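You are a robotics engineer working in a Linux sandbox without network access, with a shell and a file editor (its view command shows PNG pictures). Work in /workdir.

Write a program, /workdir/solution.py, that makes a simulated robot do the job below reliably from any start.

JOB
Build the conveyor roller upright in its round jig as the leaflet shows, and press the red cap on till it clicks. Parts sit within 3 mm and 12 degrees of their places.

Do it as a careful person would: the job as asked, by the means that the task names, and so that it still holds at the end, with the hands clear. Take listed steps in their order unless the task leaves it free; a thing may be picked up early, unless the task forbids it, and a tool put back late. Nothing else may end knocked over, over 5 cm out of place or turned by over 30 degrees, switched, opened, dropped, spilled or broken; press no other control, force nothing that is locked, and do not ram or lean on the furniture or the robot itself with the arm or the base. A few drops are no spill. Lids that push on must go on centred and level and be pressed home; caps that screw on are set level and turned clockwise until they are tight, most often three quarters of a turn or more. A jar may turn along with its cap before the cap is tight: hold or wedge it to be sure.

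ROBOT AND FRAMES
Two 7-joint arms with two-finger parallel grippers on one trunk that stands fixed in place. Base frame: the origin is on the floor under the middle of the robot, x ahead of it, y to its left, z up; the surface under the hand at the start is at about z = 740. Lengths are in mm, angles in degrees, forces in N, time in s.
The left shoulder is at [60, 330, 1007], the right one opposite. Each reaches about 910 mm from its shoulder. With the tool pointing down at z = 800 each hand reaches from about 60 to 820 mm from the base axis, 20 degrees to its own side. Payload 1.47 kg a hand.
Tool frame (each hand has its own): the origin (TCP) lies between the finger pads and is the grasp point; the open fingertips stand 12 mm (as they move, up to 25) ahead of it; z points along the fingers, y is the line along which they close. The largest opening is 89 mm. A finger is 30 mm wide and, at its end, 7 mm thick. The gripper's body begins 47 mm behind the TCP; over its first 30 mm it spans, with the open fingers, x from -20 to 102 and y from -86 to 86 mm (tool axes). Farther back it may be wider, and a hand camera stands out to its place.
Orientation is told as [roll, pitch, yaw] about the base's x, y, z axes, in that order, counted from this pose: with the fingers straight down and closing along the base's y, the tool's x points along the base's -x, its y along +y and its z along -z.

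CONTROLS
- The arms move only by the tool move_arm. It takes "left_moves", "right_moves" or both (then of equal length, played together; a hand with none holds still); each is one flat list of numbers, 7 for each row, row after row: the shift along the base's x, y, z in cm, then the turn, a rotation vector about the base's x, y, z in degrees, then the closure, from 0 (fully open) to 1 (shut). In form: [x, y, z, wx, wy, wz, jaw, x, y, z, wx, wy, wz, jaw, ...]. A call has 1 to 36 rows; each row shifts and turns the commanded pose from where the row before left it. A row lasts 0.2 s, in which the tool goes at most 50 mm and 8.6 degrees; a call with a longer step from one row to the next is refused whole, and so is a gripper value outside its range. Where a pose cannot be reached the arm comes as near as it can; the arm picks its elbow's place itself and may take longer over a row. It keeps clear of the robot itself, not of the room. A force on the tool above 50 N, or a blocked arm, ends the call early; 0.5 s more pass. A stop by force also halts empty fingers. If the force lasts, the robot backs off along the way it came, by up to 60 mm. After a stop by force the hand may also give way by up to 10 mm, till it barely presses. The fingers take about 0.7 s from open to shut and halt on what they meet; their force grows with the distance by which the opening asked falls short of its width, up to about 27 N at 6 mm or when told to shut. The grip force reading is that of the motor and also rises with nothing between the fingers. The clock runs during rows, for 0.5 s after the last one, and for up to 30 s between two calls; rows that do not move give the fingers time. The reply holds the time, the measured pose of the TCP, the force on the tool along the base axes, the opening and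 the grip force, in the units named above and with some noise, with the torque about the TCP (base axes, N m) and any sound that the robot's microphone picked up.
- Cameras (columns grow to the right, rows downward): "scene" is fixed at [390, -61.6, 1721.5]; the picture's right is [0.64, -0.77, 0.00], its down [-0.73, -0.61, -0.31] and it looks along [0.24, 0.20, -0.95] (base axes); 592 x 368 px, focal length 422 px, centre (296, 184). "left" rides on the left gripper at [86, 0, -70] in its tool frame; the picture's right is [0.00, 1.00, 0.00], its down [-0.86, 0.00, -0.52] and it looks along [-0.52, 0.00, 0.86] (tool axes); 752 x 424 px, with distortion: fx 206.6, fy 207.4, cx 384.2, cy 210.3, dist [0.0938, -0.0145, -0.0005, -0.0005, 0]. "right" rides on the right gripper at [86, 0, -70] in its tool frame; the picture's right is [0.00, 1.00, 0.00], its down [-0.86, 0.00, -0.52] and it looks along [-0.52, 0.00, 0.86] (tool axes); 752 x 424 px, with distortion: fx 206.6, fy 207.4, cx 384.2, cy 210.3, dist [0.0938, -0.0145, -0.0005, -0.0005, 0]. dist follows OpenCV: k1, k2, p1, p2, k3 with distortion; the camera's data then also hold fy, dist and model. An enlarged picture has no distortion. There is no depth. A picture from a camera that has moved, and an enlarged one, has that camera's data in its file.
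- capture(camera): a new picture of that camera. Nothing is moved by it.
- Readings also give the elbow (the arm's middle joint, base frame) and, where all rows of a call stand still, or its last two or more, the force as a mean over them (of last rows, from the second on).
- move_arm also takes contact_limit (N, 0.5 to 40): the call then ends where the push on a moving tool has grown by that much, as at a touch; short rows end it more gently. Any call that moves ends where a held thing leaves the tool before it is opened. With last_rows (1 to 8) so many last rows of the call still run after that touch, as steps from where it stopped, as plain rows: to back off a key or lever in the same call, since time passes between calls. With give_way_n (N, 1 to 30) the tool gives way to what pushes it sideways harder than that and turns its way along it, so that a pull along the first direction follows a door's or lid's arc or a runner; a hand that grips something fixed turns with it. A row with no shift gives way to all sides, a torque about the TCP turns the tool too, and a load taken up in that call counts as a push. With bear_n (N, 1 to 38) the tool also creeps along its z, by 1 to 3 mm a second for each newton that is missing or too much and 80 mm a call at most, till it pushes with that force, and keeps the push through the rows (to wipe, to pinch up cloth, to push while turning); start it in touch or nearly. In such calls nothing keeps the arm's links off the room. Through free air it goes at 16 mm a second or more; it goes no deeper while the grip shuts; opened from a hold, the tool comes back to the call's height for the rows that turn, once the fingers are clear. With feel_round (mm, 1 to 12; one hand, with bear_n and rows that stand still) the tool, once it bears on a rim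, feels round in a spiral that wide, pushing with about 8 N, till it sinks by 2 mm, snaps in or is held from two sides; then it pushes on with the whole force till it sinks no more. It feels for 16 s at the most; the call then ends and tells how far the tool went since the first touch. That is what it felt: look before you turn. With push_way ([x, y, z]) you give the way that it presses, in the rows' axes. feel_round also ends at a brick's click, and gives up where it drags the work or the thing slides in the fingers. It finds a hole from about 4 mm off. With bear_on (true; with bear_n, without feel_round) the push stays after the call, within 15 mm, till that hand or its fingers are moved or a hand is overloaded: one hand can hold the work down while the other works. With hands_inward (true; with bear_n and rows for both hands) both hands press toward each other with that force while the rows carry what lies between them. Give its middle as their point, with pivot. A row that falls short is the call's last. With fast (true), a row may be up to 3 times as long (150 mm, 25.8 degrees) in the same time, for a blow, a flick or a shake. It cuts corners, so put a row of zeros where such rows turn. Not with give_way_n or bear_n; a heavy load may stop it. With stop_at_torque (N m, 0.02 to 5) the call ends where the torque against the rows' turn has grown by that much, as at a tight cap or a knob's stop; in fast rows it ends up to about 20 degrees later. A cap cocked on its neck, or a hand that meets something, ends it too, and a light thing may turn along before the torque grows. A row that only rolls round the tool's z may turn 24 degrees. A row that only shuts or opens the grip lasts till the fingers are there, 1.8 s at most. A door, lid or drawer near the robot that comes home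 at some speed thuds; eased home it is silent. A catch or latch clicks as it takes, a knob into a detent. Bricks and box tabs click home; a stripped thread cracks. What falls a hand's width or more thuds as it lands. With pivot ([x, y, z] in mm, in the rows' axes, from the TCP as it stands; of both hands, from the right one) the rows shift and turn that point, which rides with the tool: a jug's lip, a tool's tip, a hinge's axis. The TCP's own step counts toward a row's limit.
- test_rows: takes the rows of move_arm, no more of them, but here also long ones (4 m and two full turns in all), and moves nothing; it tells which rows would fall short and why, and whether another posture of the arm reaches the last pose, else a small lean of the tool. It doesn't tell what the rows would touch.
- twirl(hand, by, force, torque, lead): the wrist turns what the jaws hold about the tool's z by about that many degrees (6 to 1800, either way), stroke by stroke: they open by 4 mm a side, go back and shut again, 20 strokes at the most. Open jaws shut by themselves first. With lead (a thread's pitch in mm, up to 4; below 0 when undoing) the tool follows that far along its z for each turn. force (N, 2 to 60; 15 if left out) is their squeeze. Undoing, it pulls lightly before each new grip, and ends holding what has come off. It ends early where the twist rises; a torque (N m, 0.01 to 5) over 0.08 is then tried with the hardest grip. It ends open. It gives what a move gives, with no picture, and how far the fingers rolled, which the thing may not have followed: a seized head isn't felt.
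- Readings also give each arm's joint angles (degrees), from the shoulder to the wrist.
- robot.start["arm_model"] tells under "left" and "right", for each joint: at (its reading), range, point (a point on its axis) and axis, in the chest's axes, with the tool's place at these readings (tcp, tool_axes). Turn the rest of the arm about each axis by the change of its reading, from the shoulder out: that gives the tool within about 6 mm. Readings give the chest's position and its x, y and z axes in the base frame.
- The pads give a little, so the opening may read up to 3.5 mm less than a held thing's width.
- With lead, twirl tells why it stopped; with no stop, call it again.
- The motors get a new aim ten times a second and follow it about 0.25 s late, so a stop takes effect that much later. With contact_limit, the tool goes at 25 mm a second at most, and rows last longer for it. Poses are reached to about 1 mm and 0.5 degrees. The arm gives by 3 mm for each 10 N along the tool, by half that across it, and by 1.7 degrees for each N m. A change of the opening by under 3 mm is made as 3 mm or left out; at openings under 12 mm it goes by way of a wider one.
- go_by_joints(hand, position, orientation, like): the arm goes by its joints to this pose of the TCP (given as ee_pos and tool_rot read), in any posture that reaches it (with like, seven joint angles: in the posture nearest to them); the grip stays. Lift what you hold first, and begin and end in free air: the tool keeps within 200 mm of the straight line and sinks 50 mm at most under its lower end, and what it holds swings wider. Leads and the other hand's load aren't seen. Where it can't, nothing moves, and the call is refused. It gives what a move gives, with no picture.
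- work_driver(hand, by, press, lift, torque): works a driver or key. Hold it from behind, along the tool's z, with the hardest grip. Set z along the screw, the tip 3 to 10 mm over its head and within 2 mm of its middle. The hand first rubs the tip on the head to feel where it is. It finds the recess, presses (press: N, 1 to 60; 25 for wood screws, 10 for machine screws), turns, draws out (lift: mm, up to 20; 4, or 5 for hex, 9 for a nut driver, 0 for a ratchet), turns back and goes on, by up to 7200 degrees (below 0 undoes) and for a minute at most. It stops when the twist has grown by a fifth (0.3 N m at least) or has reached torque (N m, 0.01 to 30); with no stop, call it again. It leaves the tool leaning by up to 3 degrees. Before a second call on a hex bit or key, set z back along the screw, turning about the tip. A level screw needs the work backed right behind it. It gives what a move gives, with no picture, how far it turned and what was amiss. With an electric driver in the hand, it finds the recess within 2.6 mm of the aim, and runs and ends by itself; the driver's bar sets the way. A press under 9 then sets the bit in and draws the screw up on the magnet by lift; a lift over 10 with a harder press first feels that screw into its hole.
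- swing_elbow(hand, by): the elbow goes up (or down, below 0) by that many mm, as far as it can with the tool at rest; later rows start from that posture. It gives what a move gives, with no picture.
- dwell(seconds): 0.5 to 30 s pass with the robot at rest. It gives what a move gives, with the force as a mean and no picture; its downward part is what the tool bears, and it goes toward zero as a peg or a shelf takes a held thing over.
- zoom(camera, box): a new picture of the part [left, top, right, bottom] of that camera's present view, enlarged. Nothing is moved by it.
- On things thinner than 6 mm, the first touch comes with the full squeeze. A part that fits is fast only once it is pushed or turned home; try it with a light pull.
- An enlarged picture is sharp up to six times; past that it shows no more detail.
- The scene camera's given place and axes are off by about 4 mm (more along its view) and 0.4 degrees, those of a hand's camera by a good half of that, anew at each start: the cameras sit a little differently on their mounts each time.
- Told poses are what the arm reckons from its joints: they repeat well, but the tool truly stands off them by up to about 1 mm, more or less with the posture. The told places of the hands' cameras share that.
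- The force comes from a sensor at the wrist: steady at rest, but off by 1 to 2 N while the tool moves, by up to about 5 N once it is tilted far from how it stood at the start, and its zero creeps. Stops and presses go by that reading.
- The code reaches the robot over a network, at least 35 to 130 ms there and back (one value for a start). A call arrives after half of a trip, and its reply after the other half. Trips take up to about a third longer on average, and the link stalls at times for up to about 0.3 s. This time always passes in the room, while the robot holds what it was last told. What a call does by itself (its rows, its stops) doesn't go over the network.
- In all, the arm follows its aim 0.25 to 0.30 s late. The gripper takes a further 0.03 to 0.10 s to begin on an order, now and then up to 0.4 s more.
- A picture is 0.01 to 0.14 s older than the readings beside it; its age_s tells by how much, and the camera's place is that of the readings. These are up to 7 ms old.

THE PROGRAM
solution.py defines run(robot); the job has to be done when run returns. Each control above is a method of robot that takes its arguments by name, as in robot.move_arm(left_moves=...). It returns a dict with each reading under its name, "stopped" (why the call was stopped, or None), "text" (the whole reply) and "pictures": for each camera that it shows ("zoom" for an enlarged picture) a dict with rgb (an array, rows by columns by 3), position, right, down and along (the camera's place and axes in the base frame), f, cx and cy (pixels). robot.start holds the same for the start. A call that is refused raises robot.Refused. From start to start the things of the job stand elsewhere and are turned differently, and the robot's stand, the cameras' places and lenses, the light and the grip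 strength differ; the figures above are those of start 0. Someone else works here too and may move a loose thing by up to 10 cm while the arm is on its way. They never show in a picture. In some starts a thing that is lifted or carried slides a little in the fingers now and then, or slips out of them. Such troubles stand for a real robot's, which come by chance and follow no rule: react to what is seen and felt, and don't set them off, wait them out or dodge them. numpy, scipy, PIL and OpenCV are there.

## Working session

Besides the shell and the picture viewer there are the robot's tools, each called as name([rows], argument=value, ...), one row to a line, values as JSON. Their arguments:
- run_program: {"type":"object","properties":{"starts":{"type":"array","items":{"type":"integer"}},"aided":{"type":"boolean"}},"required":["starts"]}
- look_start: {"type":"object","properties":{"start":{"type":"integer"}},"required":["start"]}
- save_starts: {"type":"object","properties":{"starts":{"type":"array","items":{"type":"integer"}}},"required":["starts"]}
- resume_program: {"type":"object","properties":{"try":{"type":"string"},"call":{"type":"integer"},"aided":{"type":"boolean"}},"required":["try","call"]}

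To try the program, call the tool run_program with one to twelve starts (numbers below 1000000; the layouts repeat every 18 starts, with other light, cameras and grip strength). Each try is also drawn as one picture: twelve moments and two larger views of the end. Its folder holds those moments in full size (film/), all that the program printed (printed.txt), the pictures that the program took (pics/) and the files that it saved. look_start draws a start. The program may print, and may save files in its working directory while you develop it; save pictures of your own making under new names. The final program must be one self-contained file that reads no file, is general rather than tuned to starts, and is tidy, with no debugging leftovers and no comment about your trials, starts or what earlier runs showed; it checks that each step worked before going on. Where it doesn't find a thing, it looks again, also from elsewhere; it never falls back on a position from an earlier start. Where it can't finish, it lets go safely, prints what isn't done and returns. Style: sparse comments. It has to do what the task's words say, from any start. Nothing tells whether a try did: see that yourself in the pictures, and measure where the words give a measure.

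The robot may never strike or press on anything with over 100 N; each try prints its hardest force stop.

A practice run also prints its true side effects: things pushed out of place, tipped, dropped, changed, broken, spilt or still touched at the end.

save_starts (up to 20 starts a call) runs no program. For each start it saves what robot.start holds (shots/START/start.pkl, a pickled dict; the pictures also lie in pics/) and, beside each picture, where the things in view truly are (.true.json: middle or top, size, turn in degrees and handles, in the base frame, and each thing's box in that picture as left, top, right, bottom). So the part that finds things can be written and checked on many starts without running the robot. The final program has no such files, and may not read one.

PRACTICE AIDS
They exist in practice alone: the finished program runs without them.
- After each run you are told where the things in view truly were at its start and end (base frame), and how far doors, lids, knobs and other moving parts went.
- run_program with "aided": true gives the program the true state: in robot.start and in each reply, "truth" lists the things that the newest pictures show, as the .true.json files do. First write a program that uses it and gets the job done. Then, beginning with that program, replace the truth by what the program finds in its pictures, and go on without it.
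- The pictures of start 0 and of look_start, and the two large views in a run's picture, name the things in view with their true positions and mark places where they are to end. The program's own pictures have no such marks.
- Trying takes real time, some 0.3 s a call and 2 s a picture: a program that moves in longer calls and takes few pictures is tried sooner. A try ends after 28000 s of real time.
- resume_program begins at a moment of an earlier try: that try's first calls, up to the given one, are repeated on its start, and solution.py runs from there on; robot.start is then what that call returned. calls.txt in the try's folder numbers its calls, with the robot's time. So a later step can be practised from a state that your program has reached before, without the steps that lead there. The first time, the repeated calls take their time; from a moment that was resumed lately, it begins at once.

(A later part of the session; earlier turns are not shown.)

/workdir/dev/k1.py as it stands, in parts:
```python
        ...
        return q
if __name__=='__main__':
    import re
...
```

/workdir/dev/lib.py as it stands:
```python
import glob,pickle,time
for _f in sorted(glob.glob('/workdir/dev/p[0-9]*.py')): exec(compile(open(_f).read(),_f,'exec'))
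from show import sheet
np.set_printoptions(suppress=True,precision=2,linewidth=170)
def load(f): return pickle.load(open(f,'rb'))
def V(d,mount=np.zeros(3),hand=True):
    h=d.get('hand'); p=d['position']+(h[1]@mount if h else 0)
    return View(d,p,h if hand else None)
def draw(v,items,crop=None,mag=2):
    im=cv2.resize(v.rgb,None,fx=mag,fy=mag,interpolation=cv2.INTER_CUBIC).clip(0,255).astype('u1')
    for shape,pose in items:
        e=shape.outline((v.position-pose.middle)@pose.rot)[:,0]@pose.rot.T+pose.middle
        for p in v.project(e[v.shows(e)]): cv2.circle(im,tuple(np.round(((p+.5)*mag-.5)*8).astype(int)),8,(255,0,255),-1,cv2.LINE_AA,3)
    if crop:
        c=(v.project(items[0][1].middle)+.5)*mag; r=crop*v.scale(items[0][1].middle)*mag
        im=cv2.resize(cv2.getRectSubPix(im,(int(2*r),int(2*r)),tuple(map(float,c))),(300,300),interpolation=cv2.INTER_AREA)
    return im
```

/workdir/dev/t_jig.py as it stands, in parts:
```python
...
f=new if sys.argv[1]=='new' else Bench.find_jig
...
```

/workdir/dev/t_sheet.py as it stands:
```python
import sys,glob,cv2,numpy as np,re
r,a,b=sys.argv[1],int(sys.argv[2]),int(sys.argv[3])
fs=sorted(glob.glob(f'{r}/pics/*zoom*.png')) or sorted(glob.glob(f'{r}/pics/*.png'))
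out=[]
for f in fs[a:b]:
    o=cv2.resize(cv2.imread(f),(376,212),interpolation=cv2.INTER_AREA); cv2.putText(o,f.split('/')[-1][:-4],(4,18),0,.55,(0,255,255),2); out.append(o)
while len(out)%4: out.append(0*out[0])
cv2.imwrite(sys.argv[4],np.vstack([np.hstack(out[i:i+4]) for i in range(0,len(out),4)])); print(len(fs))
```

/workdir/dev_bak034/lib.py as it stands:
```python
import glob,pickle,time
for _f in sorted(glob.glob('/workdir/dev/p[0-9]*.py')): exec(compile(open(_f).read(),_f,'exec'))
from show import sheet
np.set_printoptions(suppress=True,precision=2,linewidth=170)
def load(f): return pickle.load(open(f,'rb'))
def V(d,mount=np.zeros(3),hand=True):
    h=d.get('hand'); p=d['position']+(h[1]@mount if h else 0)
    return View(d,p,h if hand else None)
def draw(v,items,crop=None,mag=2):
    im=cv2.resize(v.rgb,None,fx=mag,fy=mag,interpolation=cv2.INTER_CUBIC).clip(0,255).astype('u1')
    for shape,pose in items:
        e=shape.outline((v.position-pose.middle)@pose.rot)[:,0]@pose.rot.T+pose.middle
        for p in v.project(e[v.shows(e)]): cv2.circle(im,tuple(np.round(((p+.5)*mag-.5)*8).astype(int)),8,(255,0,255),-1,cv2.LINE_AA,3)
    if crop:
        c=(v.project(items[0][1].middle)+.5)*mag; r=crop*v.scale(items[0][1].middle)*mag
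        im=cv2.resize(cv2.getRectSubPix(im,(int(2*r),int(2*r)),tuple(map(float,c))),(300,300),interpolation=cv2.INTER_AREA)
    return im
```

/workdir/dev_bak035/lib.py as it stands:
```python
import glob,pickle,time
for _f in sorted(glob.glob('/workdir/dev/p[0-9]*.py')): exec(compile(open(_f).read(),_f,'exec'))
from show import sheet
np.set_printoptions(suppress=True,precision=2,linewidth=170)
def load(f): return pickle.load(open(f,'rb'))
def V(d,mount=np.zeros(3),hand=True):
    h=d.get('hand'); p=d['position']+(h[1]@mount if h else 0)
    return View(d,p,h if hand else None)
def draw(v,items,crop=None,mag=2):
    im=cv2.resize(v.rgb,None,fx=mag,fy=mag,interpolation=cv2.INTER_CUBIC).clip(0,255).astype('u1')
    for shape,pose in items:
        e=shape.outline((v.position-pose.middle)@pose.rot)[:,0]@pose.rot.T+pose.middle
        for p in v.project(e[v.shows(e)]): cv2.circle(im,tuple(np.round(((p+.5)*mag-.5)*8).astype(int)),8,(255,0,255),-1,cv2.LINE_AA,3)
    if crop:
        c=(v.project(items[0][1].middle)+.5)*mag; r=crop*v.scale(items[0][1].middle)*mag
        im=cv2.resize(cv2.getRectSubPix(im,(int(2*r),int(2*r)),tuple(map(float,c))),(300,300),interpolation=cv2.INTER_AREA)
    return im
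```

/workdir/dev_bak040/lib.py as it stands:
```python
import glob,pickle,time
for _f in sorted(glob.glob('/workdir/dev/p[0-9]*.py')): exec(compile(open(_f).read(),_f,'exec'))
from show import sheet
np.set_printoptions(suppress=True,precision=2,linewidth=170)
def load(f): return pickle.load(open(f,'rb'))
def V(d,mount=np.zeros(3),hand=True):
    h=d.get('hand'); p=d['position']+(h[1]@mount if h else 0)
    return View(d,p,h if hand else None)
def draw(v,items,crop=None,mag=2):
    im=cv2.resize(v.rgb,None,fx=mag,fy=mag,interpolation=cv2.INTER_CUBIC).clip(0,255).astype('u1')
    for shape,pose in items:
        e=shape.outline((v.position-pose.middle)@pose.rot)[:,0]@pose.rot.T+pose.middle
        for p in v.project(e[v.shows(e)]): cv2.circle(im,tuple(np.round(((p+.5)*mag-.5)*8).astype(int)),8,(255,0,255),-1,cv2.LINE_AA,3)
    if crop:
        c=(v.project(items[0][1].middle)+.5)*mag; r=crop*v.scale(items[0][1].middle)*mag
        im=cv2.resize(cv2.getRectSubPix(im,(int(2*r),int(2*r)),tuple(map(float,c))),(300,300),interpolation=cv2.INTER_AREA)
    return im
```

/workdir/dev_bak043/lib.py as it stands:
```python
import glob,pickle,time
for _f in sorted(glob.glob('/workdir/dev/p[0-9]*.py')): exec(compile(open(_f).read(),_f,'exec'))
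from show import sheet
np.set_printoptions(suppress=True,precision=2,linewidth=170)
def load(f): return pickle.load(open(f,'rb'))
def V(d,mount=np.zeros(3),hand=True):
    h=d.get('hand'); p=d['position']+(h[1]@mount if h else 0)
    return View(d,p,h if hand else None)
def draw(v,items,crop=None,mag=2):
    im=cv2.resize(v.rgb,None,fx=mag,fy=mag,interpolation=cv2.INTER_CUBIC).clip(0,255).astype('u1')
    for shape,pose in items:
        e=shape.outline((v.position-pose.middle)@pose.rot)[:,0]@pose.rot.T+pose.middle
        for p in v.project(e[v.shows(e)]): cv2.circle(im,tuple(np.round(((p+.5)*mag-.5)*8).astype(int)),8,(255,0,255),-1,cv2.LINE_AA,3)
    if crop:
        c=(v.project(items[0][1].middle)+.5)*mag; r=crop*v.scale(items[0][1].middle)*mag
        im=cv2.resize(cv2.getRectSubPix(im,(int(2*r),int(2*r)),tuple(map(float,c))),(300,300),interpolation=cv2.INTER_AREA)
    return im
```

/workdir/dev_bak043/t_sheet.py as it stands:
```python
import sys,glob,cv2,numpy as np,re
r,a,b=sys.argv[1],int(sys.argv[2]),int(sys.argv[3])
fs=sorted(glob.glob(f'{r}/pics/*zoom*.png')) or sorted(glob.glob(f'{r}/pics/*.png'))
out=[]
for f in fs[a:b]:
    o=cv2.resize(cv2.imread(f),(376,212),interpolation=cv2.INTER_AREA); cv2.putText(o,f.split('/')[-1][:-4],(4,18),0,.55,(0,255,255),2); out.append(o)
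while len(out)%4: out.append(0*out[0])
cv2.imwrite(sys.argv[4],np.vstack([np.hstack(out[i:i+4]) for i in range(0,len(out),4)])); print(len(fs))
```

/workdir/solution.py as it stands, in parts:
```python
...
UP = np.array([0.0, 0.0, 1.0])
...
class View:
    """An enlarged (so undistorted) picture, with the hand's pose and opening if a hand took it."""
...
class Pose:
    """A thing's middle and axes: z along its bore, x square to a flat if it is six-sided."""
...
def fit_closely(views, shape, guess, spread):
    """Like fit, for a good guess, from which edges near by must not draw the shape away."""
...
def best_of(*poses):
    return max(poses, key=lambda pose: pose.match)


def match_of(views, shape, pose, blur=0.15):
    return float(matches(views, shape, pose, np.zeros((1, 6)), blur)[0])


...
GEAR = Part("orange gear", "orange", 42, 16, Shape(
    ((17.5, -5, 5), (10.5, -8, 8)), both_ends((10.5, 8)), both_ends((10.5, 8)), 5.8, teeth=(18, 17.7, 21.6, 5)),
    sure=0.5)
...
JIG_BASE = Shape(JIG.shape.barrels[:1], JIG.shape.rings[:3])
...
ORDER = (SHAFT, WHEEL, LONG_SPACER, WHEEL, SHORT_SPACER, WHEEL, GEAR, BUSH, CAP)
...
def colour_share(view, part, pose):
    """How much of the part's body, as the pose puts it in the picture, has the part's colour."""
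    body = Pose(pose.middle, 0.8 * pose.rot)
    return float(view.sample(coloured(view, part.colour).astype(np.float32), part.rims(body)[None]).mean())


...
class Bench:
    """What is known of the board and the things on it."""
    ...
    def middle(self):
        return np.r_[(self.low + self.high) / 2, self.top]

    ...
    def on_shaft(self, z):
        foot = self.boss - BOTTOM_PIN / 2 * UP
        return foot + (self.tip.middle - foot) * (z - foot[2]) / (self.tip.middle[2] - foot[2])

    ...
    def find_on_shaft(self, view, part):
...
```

run_program(starts=[1017,1018,1019,1020,1021,1022,1023,1024,1025])

```text
start 1017: the program ran to its end; ended at 685 s after 393 calls; force stops 0; side effects: none; picture: runs/047_start1017/film.png
truly, at the start (base frame, mm): round roller jig middle [679.0, 332.0, 766.0], turned -166.0 degrees; six-sided roller shaft middle [600.0, 39.0, 767.0], turned -87.0 degrees; black conveyor wheel middle [658.0, 212.0, 753.0], turned 28.0 degrees; long white spacer middle [662.0, 138.0, 764.0], turned 103.0 degrees; black conveyor wheel middle [510.0, -32.0, 749.0], turned 1.0 degrees; short blue spacer middle [505.0, -202.0, 749.0], turned -88.0 degrees; black conveyor wheel middle [580.0, 292.0, 753.0], turned 83.0 degrees; orange drive gear middle [718.0, 13.0, 754.0], turned 59.0 degrees; yellow bearing bush middle [728.0, 101.0, 753.0], turned 11.0 degrees; red retaining cap middle [817.0, -64.0, 753.0], turned -147.0 degrees; roller kit board middle [675.0, 40.0, 754.0], turned -90.0 degrees; blue resist-coated plate middle [222.0, 660.0, 1052.0], turned -90.0 degrees; blue resist-coated plate middle [192.0, 660.0, 1052.0], turned -90.0 degrees; blue resist-coated plate middle [162.0, 660.0, 1052.0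], turned -90.0 degrees; plate cassette middle [140.0, 660.0, 979.0], turned -90.0 degrees
truly, at the end (base frame, mm): round roller jig middle [679.0, 332.0, 766.0], turned -166.0 degrees; six-sided roller shaft middle [680.0, 332.0, 847.0], turned 16.0 degrees; black conveyor wheel middle [680.0, 331.0, 848.0], turned 16.0 degrees; long white spacer middle [680.0, 331.0, 823.0], turned 123.0 degrees; black conveyor wheel middle [680.0, 332.0, 884.0], turned 75.0 degrees; short blue spacer middle [680.0, 332.0, 866.0], turned 24.0 degrees; black conveyor wheel middle [679.0, 332.0, 798.0], turned 75.0 degrees; orange drive gear middle [680.0, 332.0, 899.0], turned 77.0 degrees; yellow bearing bush middle [680.0, 332.0, 914.0], turned 32.0 degrees; red retaining cap middle [680.0, 332.0, 929.0], turned -88.0 degrees; blue resist-coated plate middle [222.0, 660.0, 1052.0], turned -90.0 degrees; blue resist-coated plate middle [192.0, 660.0, 1052.0], turned -90.0 degrees; blue resist-coated plate middle [162.0, 660.0, 1052.0], turned -90.0 degrees; plate cassette middle [140.0, 660.0, 979.0], turned -90.0 degrees

start 1018: the program ran to its end; ended at 886 s after 505 calls; force stops 0; side effects: none; picture: runs/047_start1018/film.png
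truly, at the start (base frame, mm): round roller jig middle [575.0, 197.0, 766.0], turned -14.0 degrees; six-sided roller shaft middle [600.0, -11.0, 767.0], turned -53.0 degrees; black conveyor wheel middle [542.0, 85.0, 753.0], turned -55.0 degrees; long white spacer middle [572.0, -138.0, 764.0], turned 59.0 degrees; black conveyor wheel middle [700.0, 68.0, 753.0], turned 169.0 degrees; short blue spacer middle [615.0, -230.0, 757.0], turned 146.0 degrees; black conveyor wheel middle [538.0, -4.0, 753.0], turned 104.0 degrees; orange drive gear middle [520.0, -196.0, 753.0], turned 148.0 degrees; yellow bearing bush middle [684.0, -303.0, 753.0], turned 126.0 degrees; red retaining cap middle [842.0, -85.0, 748.0], turned 96.0 degrees; roller kit board middle [675.0, -10.0, 754.0], turned -90.0 degrees; blue resist-coated plate middle [222.0, 610.0, 1052.0], turned -90.0 degrees
truly, at the end (base frame, mm): round roller jig middle [575.0, 197.0, 766.0], turned -14.0 degrees; six-sided roller shaft middle [575.0, 197.0, 847.0], turned 9.0 degrees; black conveyor wheel middle [575.0, 197.0, 798.0], turned -51.0 degrees; long white spacer middle [575.0, 197.0, 823.0], turned 139.0 degrees; black conveyor wheel middle [575.0, 197.0, 848.0], turned -115.0 degrees; short blue spacer middle [575.0, 197.0, 866.0], turned -125.0 degrees; black conveyor wheel middle [576.0, 197.0, 884.0], turned 126.0 degrees; orange drive gear middle [576.0, 197.0, 899.0], turned 125.0 degrees; yellow bearing bush middle [576.0, 197.0, 914.0], turned -120.0 degrees; red retaining cap middle [575.0, 197.0, 929.0], turned -65.0 degrees
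Setback: the left hand was stopped: stopped in row 6 (left hand): the held thing left the tool; the commanded pose is now the measured one.
Setback: the left hand was stopped: stopped in row 6 (left hand): the held thing left the tool; the commanded pose is now the measured one.

start 1019: the program ran to its end; ended at 641 s after 370 calls; force stops 0; side effects: none; picture: runs/047_start1019/film.png
truly, at the start (base frame, mm): round roller jig middle [706.0, -92.0, 766.0], turned 31.0 degrees; six-sided roller shaft middle [600.0, -11.0, 767.0], turned -102.0 degrees; black conveyor wheel middle [649.0, 156.0, 753.0], turned -16.0 degrees; long white spacer middle [591.0, -240.0, 764.0], turned -157.0 degrees; black conveyor wheel middle [685.0, 303.0, 753.0], turned 78.0 degrees; short blue spacer middle [820.0, -33.0, 757.0], turned 94.0 degrees; black conveyor wheel middle [730.0, 74.0, 753.0], turned -49.0 degrees; orange drive gear middle [762.0, -284.0, 754.0], turned 147.0 degrees; yellow bearing bush middle [550.0, -288.0, 753.0], turned -164.0 degrees; red retaining cap middle [634.0, -202.0, 753.0], turned 105.0 degrees; roller kit board middle [675.0, -10.0, 754.0], turned -90.0 degrees
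truly, at the end (base frame, mm): round roller jig middle [706.0, -92.0, 766.0], turned 31.0 degrees; six-sided roller shaft middle [706.0, -92.0, 847.0], turned -10.0 degrees; black conveyor wheel middle [707.0, -92.0, 848.0], turned -71.0 degrees; long white spacer middle [706.0, -92.0, 823.0], turned -147.0 degrees; black conveyor wheel middle [707.0, -92.0, 884.0], turned 49.0 degrees; short blue spacer middle [707.0, -92.0, 866.0], turned 103.0 degrees; black conveyor wheel middle [706.0, -92.0, 798.0], turned -70.0 degrees; orange drive gear middle [707.0, -92.0, 899.0], turned 171.0 degrees; yellow bearing bush middle [706.0, -92.0, 914.0], turned -154.0 degrees; red retaining cap middle [706.0, -92.0, 929.0], turned 105.0 degrees

start 1020: the program ran to its end; ended at 769 s after 444 calls; force stops 0; side effects: none; picture: runs/047_start1020/film.png
truly, at the start (base frame, mm): round roller jig middle [676.0, -54.0, 766.0], turned -90.0 degrees; six-sided roller shaft middle [600.0, 39.0, 767.0], turned -80.0 degrees; black conveyor wheel middle [593.0, 238.0, 753.0], turned 93.0 degrees; long white spacer middle [537.0, 119.0, 764.0], turned -14.0 degrees; black conveyor wheel middle [522.0, 197.0, 752.0], turned -97.0 degrees; short blue spacer middle [713.0, -264.0, 757.0], turned 25.0 degrees; black conveyor wheel middle [519.0, 55.0, 752.0], turned 149.0 degrees; orange drive gear middle [521.0, -113.0, 753.0], turned 161.0 degrees; yellow bearing bush middle [666.0, 126.0, 753.0], turned -59.0 degrees; red retaining cap middle [727.0, -179.0, 753.0], turned -73.0 degrees; roller kit board middle [675.0, 40.0, 754.0], turned -90.0 degrees
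truly, at the end (base frame, mm): round roller jig middle [676.0, -54.0, 766.0], turned -90.0 degrees; six-sided roller shaft middle [676.0, -54.0, 847.0], turned -8.0 degrees; black conveyor wheel middle [677.0, -54.0, 848.0], turned 51.0 degrees; long white spacer middle [677.0, -54.0, 823.0], turned -14.0 degrees; black conveyor wheel middle [676.0, -54.0, 884.0], turned -126.0 degrees; short blue spacer middle [676.0, -54.0, 866.0], turned 45.0 degrees; black conveyor wheel middle [676.0, -54.0, 798.0], turned 171.0 degrees; orange drive gear middle [676.0, -54.0, 899.0], turned 172.0 degrees; yellow bearing bush middle [677.0, -54.0, 914.0], turned -69.0 degrees; red retaining cap middle [676.0, -54.0, 929.0], turned -52.0 degrees

start 1021: the program ran to its end; ended at 626 s after 369 calls; force stops 0; side effects: none; picture: runs/047_start1021/film.png
truly, at the start (base frame, mm): round roller jig middle [671.0, 37.0, 766.0], turned -84.0 degrees; six-sided roller shaft middle [600.0, -11.0, 767.0], turned -84.0 degrees; black conveyor wheel middle [814.0, -127.0, 753.0], turned -109.0 degrees; long white spacer middle [756.0, -101.0, 764.0], turned -71.0 degrees; black conveyor wheel middle [529.0, 42.0, 753.0], turned -31.0 degrees; short blue spacer middle [685.0, -96.0, 757.0], turned 88.0 degrees; black conveyor wheel middle [720.0, 296.0, 753.0], turned 102.0 degrees; orange drive gear middle [608.0, -276.0, 754.0], turned 135.0 degrees; yellow bearing bush middle [649.0, -160.0, 753.0], turned 127.0 degrees; red retaining cap middle [696.0, -174.0, 753.0], turned -11.0 degrees; roller kit board middle [675.0, -10.0, 754.0], turned -90.0 degrees
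truly, at the end (base frame, mm): round roller jig middle [671.0, 37.0, 766.0], turned -84.0 degrees; six-sided roller shaft middle [671.0, 37.0, 847.0], turned 0.0 degrees; black conveyor wheel middle [671.0, 37.0, 848.0], turned -120.0 degrees; long white spacer middle [671.0, 37.0, 823.0], turned -61.0 degrees; black conveyor wheel middle [672.0, 37.0, 798.0], turned 0.0 degrees; short blue spacer middle [672.0, 37.0, 866.0], turned 98.0 degrees; black conveyor wheel middle [671.0, 37.0, 884.0], turned 60.0 degrees; orange drive gear middle [671.0, 37.0, 899.0], turned 179.0 degrees; yellow bearing bush middle [672.0, 37.0, 914.0], turned 136.0 degrees; red retaining cap middle [671.0, 37.0, 929.0], turned 3.0 degrees

start 1022: the program ran to its end; ended at 632 s after 369 calls; force stops 0; side effects: none; picture: runs/047_start1022/film.png
truly, at the start (base frame, mm): round roller jig middle [734.0, -76.0, 766.0], turned -91.0 degrees; six-sided roller shaft middle [550.0, -10.0, 767.0], turned -131.0 degrees; black conveyor wheel middle [576.0, 121.0, 753.0], turned 83.0 degrees; long white spacer middle [576.0, -303.0, 764.0], turned 153.0 degrees; black conveyor wheel middle [480.0, 116.0, 753.0], turned -102.0 degrees; short blue spacer middle [654.0, 188.0, 757.0], turned 81.0 degrees; black conveyor wheel middle [603.0, 306.0, 753.0], turned 176.0 degrees; orange drive gear middle [607.0, -3.0, 754.0], turned -18.0 degrees; yellow bearing bush middle [499.0, -249.0, 753.0], turned -145.0 degrees; red retaining cap middle [518.0, -95.0, 753.0], turned -73.0 degrees; roller kit board middle [625.0, -10.0, 754.0], turned -90.0 degrees
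truly, at the end (base frame, mm): round roller jig middle [734.0, -76.0, 766.0], turned -91.0 degrees; six-sided roller shaft middle [734.0, -76.0, 847.0], turned 0.0 degrees; black conveyor wheel middle [734.0, -76.0, 798.0], turned 61.0 degrees; long white spacer middle [735.0, -76.0, 823.0], turned 162.0 degrees; black conveyor wheel middle [734.0, -76.0, 848.0], turned -118.0 degrees; short blue spacer middle [734.0, -76.0, 866.0], turned 70.0 degrees; black conveyor wheel middle [734.0, -76.0, 884.0], turned 120.0 degrees; orange drive gear middle [735.0, -76.0, 899.0], turned 4.0 degrees; yellow bearing bush middle [735.0, -76.0, 914.0], turned 175.0 degrees; red retaining cap middle [734.0, -76.0, 929.0], turned -84.0 degrees; plate cassette middle [90.0, 610.0, 979.0], turned -90.0 degrees

start 1023: the program ran to its end; ended at 639 s after 375 calls; force stops 0; side effects: none; picture: runs/047_start1023/film.png
truly, at the start (base frame, mm): round roller jig middle [655.0, 289.0, 766.0], turned 71.0 degrees; six-sided roller shaft middle [550.0, -11.0, 767.0], turned -95.0 degrees; black conveyor wheel middle [491.0, -99.0, 753.0], turned -176.0 degrees; long white spacer middle [484.0, -253.0, 764.0], turned 130.0 degrees; black conveyor wheel middle [663.0, 42.0, 753.0], turned -173.0 degrees; short blue spacer middle [684.0, -70.0, 757.0], turned -128.0 degrees; black conveyor wheel middle [552.0, 175.0, 753.0], turned 90.0 degrees; orange drive gear middle [548.0, -313.0, 754.0], turned -112.0 degrees; yellow bearing bush middle [520.0, -172.0, 753.0], turned 144.0 degrees; red retaining cap middle [607.0, -303.0, 753.0], turned 52.0 degrees; roller kit board middle [625.0, -10.0, 754.0], turned -90.0 degrees
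truly, at the end (base frame, mm): round roller jig middle [655.0, 289.0, 766.0], turned 71.0 degrees; six-sided roller shaft middle [655.0, 289.0, 847.0], turned 20.0 degrees; black conveyor wheel middle [655.0, 289.0, 884.0], turned -165.0 degrees; long white spacer middle [656.0, 289.0, 823.0], turned -131.0 degrees; black conveyor wheel middle [656.0, 289.0, 848.0], turned -161.0 degrees; short blue spacer middle [656.0, 289.0, 866.0], turned -109.0 degrees; black conveyor wheel middle [655.0, 289.0, 798.0], turned 79.0 degrees; orange drive gear middle [655.0, 289.0, 899.0], turned -44.0 degrees; yellow bearing bush middle [656.0, 289.0, 914.0], turned -106.0 degrees; red retaining cap middle [655.0, 289.0, 929.0], turned 161.0 degrees

start 1024: the program ran to its end; ended at 645 s after 374 calls; force stops 0; side effects: none; picture: runs/047_start1024/film.png
truly, at the start (base frame, mm): round roller jig middle [598.0, -167.0, 766.0], turned -125.0 degrees; six-sided roller shaft middle [550.0, 39.0, 767.0], turned -61.0 degrees; black conveyor wheel middle [487.0, 128.0, 753.0], turned -141.0 degrees; long white spacer middle [747.0, -215.0, 764.0], turned 136.0 degrees; black conveyor wheel middle [520.0, 278.0, 753.0], turned 112.0 degrees; short blue spacer middle [514.0, -69.0, 757.0], turned 129.0 degrees; black conveyor wheel middle [611.0, 363.0, 753.0], turned -17.0 degrees; orange drive gear middle [498.0, 46.0, 754.0], turned 121.0 degrees; yellow bearing bush middle [562.0, -267.0, 753.0], turned -89.0 degrees; red retaining cap middle [672.0, -35.0, 753.0], turned -13.0 degrees; roller kit board middle [625.0, 40.0, 754.0], turned -90.0 degrees
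truly, at the end (base frame, mm): round roller jig middle [598.0, -167.0, 766.0], turned -125.0 degrees; six-sided roller shaft middle [598.0, -167.0, 847.0], turned -70.0 degrees; black conveyor wheel middle [598.0, -167.0, 798.0], turned 169.0 degrees; long white spacer middle [599.0, -167.0, 823.0], turned 86.0 degrees; black conveyor wheel middle [598.0, -167.0, 848.0], turned 55.0 degrees; short blue spacer middle [598.0, -166.0, 866.0], turned 122.0 degrees; black conveyor wheel middle [598.0, -166.0, 884.0], turned -131.0 degrees; orange drive gear middle [598.0, -167.0, 899.0], turned 110.0 degrees; yellow bearing bush middle [598.0, -167.0, 914.0], turned -79.0 degrees; red retaining cap middle [598.0, -167.0, 929.0], turned -23.0 degrees

start 1025: the program ran to its end; ended at 680 s after 392 calls; force stops 0; side effects: none; picture: runs/047_start1025/film.png
truly, at the start (base frame, mm): round roller jig middle [480.0, -244.0, 766.0], turned -95.0 degrees; six-sided roller shaft middle [550.0, -11.0, 767.0], turned -25.0 degrees; black conveyor wheel middle [664.0, -10.0, 753.0], turned -94.0 degrees; long white spacer middle [615.0, -80.0, 764.0], turned -4.0 degrees; black conveyor wheel middle [480.0, 140.0, 753.0], turned -77.0 degrees; short blue spacer middle [632.0, -284.0, 757.0], turned -70.0 degrees; black conveyor wheel middle [587.0, 322.0, 753.0], turned 140.0 degrees; orange drive gear middle [477.0, -17.0, 754.0], turned 162.0 degrees; yellow bearing bush middle [766.0, -41.0, 753.0], turned -64.0 degrees; red retaining cap middle [699.0, -81.0, 753.0], turned -13.0 degrees; roller kit board middle [625.0, -10.0, 754.0], turned -90.0 degrees
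truly, at the end (base frame, mm): round roller jig middle [480.0, -244.0, 766.0], turned -95.0 degrees; six-sided roller shaft middle [480.0, -244.0, 847.0], turned -81.0 degrees; black conveyor wheel middle [480.0, -244.0, 798.0], turned -141.0 degrees; long white spacer middle [480.0, -244.0, 823.0], turned -14.0 degrees; black conveyor wheel middle [480.0, -244.0, 848.0], turned -141.0 degrees; short blue spacer middle [480.0, -244.0, 866.0], turned -111.0 degrees; black conveyor wheel middle [480.0, -244.0, 884.0], turned 39.0 degrees; orange drive gear middle [480.0, -244.0, 899.0], turned 105.0 degrees; yellow bearing bush middle [480.0, -244.0, 914.0], turned -34.0 degrees; red retaining cap middle [480.0, -244.0, 929.0], turned -14.0 degrees; blue resist-coated plate middle [172.0, 610.0, 1052.0], turned -90.0 degrees; blue resist-coated plate middle [142.0, 610.0, 1052.0], turned -90.0 degrees; blue resist-coated plate middle [112.0, 610.0, 1052.0], turned -90.0 degrees; plate cassette middle [90.0, 610.0, 979.0], turned -90.0 degrees
```

```bash
cd /workdir && n=$(ls runs/046_start1013/pics/*zoom*.png | wc -l); echo $n; python3 dev/t_sheet.py runs/046_start1013 $((n-28)) $((n-12)) dev/o.png
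```

```text
79
79
```

View /workdir/dev/o.png

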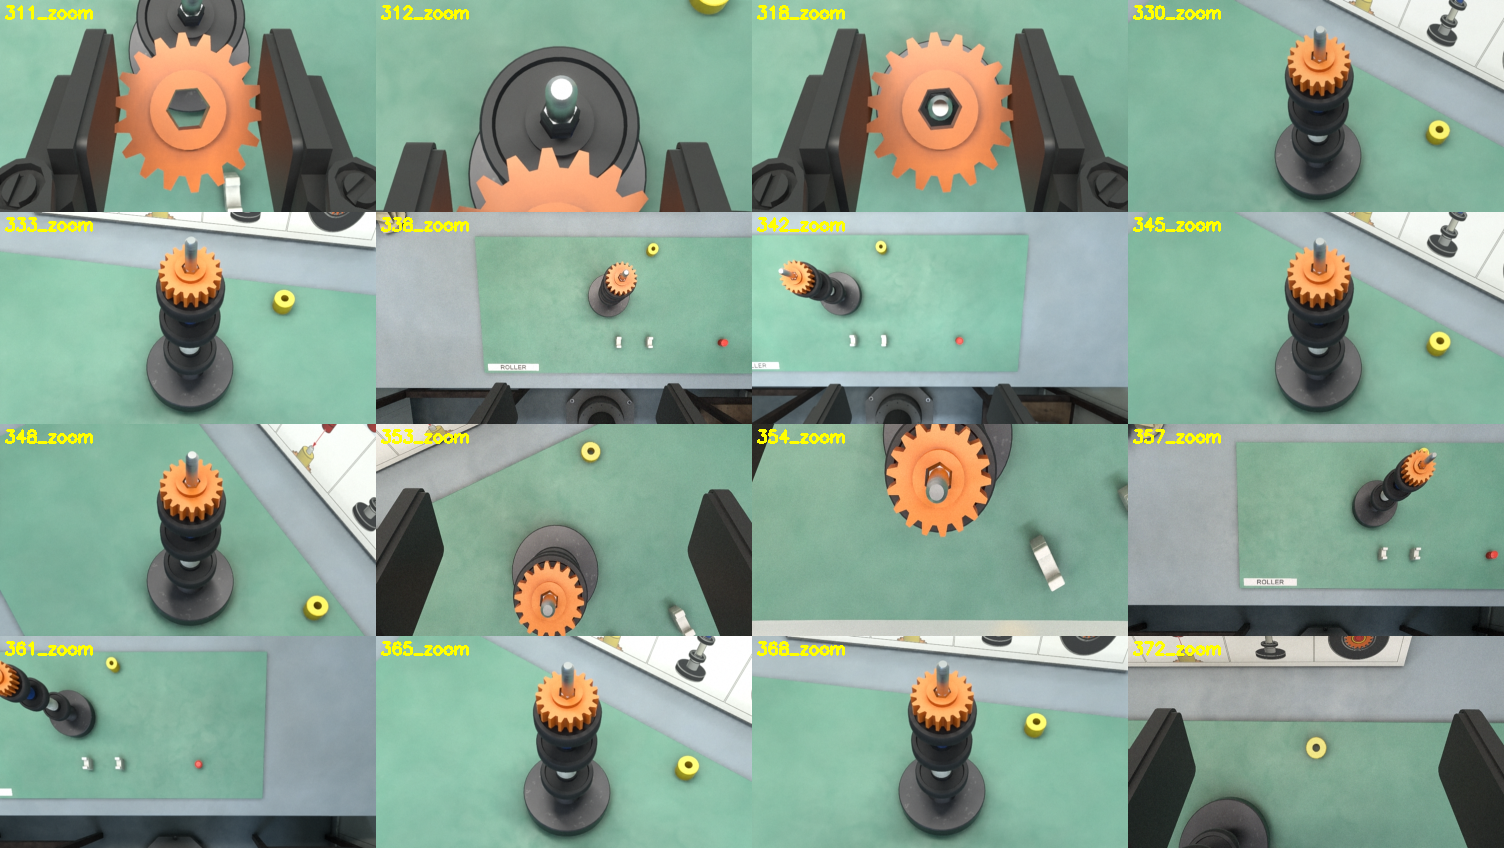

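```bash
cd /workdir && cp solution.py dev/verified_047.py && cat runs/046_start1013/pics/330_zoom.json | head -c 700; echo; cd dev && cat > t_gear.py <<'E'
from lib import *
import json
def P(run,n):
    d=json.load(open(f'/workdir/runs/{run}/pics/{n:03d}_zoom.json')); d['rgb']=cv2.imread(f'/workdir/runs/{run}/pics/{n:03d}_zoom.png')[...,::-1].copy()
    return View(d)
if __name__=='__main__':
  b=Bench(); b.top=746.; b.jig=Pose(np.array([650.,49.4,766.5])); b.tip=Pose(b.boss+143*UP); b.built=list(ORDER[:6])
  ims=[]
  for n in (330,333,345,348,365,368):
    v=P('046_start1013',n)
    jig=best_of(*(fit_closely([v],JIG_BASE,b.jig,[a,a,0,0,0,0]) for a in (3,.8)))
    v.position=v.position+b.jig.middle-jig.middle
    part=GEAR; shape=replace(part.shape,hexagons=())
    places=[Pose(b.on_shaft(z+part.height/2),b.tip.rot) for z in np.arange(b.seat,b.tip.middle[2]+2)]
    guesses=sorted(places,key=lambda pose:-match_of([v],shape,pose,1.0))[:9:4]+places[:1]
    fits=[fit_closely([v],shape,g,[.7,.7,1.2,1,1,6]) for g in guesses]
    pose=best_of(*fits)
    print(n,'jig',jig.middle-b.jig.middle,round(jig.match,2),[(round(f.middle[2],1),round(f.match,2)) for f in fits],pose.middle,'share',round(colour_share(v,part,pose),2),b.find_on_shaft(v,part) is not None)
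    ims.append(draw(v,[(shape,pose)],35))
  cv2.imwrite('o.png',np.vstack([np.hstack(ims[:3]),np.hstack(ims[3:])])[...,::-1])
E
python3 t_gear.py
```

```text
{"position": [497.8, -46.8, 1125.1], "right": [0.5468, -0.8373, 0.0019], "down": [-0.8048, -0.5262, -0.2747], "along": [0.2309, 0.1487, -0.9616], "f": 760.4, "cx": 371.3, "cy": 452.2, "age_s": 0.106}
330 jig [ 3.81 -0.01  0.  ] 0.48 [(np.float64(899.6), 0.49), (np.float64(900.6), 0.5), (np.float64(932.0), 0.05), (np.float64(899.6), 0.49)] [648.85  49.29 900.56] share 0.93 True
333 jig [ 3.37 -2.    0.  ] 0.47 [(np.float64(899.5), 0.48), (np.float64(900.5), 0.48), (np.float64(918.0), 0.06), (np.float64(899.5), 0.48)] [648.72  50.36 900.53] share 0.93 True
345 jig [3.86 0.06 0.  ] 0.47 [(np.float64(899.5), 0.5), (np.float64(900.5), 0.5), (np.float64(901.6), 0.5), (np.float64(899.5), 0.5)] [648.88  49.29 900.53] share 0.93 True
348 jig [3.41 1.11 0.  ] 0.47 [(np.float64(899.7), 0.52), (np.float64(934.6), 0.05), (np.float64(934.1), 0.06), (np.float64(899.7), 0.52)] [649.61  49.58 899.71] share 0.92 True
365 jig [ 3.71 -0.1   0.  ] 0.49 [(np.float64(899.5), 0.49), (np.float64(900.5), 0.49), (np.float64(932.6), 0.05), (np.float64(899.5), 0.49)] [648.82  49.21 900.5 ] share 0.93 True
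368 jig [ 3.43 -1.    0.  ] 0.46 [(np.float64(899.5), 0.49), (np.float64(900.4), 0.49), (np.float64(918.2), 0.07), (np.float64(899.5), 0.49)] [648.83  49.7  900.37] share 0.93 True
```

View /workdir/dev/o.png

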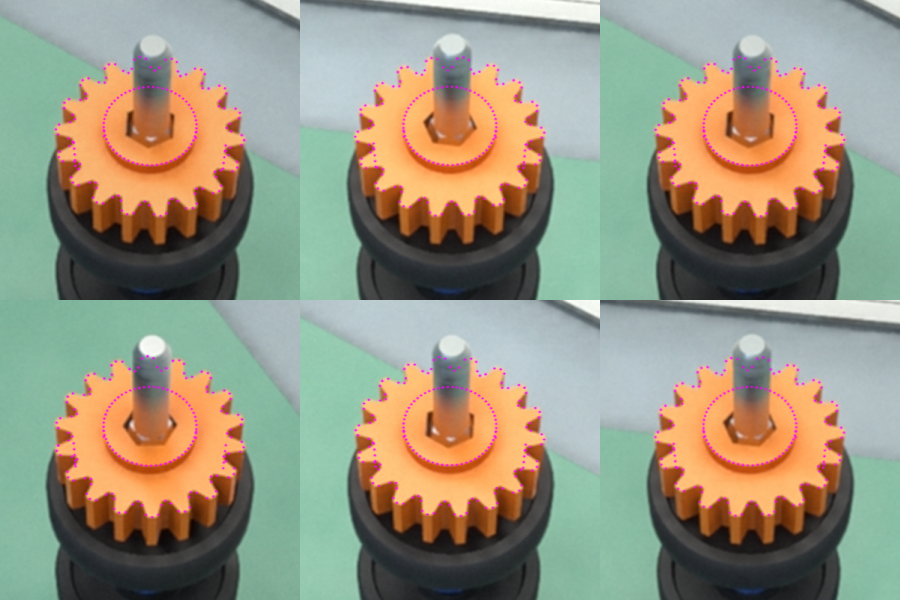

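```bash
cd /workdir && cmp solution.py dev/verified_047.py && echo same && wc solution.py && grep -n "open(\|truth\|imwrite\|pickle\|np.save\|np.load" solution.py; grep -n "#" solution.py | head -60; python -m pyflakes solution.py 2>&1 | head
```

```text
same
  2073  12555 103018 solution.py
40:# ---------------------------------------------------------------- geometry
102:# ---------------------------------------------------------------- arms
350:# ---------------------------------------------------------------- pictures
421:# ---------------------------------------------------------------- fitting shapes to pictures
477:    barrels: tuple          # radius, bottom, top
478:    rings: tuple            # radius, height
479:    hexagons: tuple = ()    # width across flats, height
481:    teeth: tuple = ()       # count, root radius, tip radius, height of the faces
482:    prism: tuple = ()       # width across flats, bottom, top
601:# ---------------------------------------------------------------- the parts
611:    sure: float = 0.6       # a match that leaves no doubt
667:# ---------------------------------------------------------------- finding parts
882:# ---------------------------------------------------------------- the bench
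1110:# ---------------------------------------------------------------- planning
1164:    entry: np.ndarray = None    # where the hand comes down from with a part
1165:    onward: "Reach" = None      # where it takes the part that it grips here
1202:        # With the hand in line with the forearm, straight moves swing the elbow aside.
1455:# ---------------------------------------------------------------- the job
1466:    # ---- getting about
1518:    # ---- looking
1632:            # From this far, a small difference is the camera's error.
1702:    # ---- picking up and putting down
1871:    # ---- building
python3.13: No module named pyflakes
```

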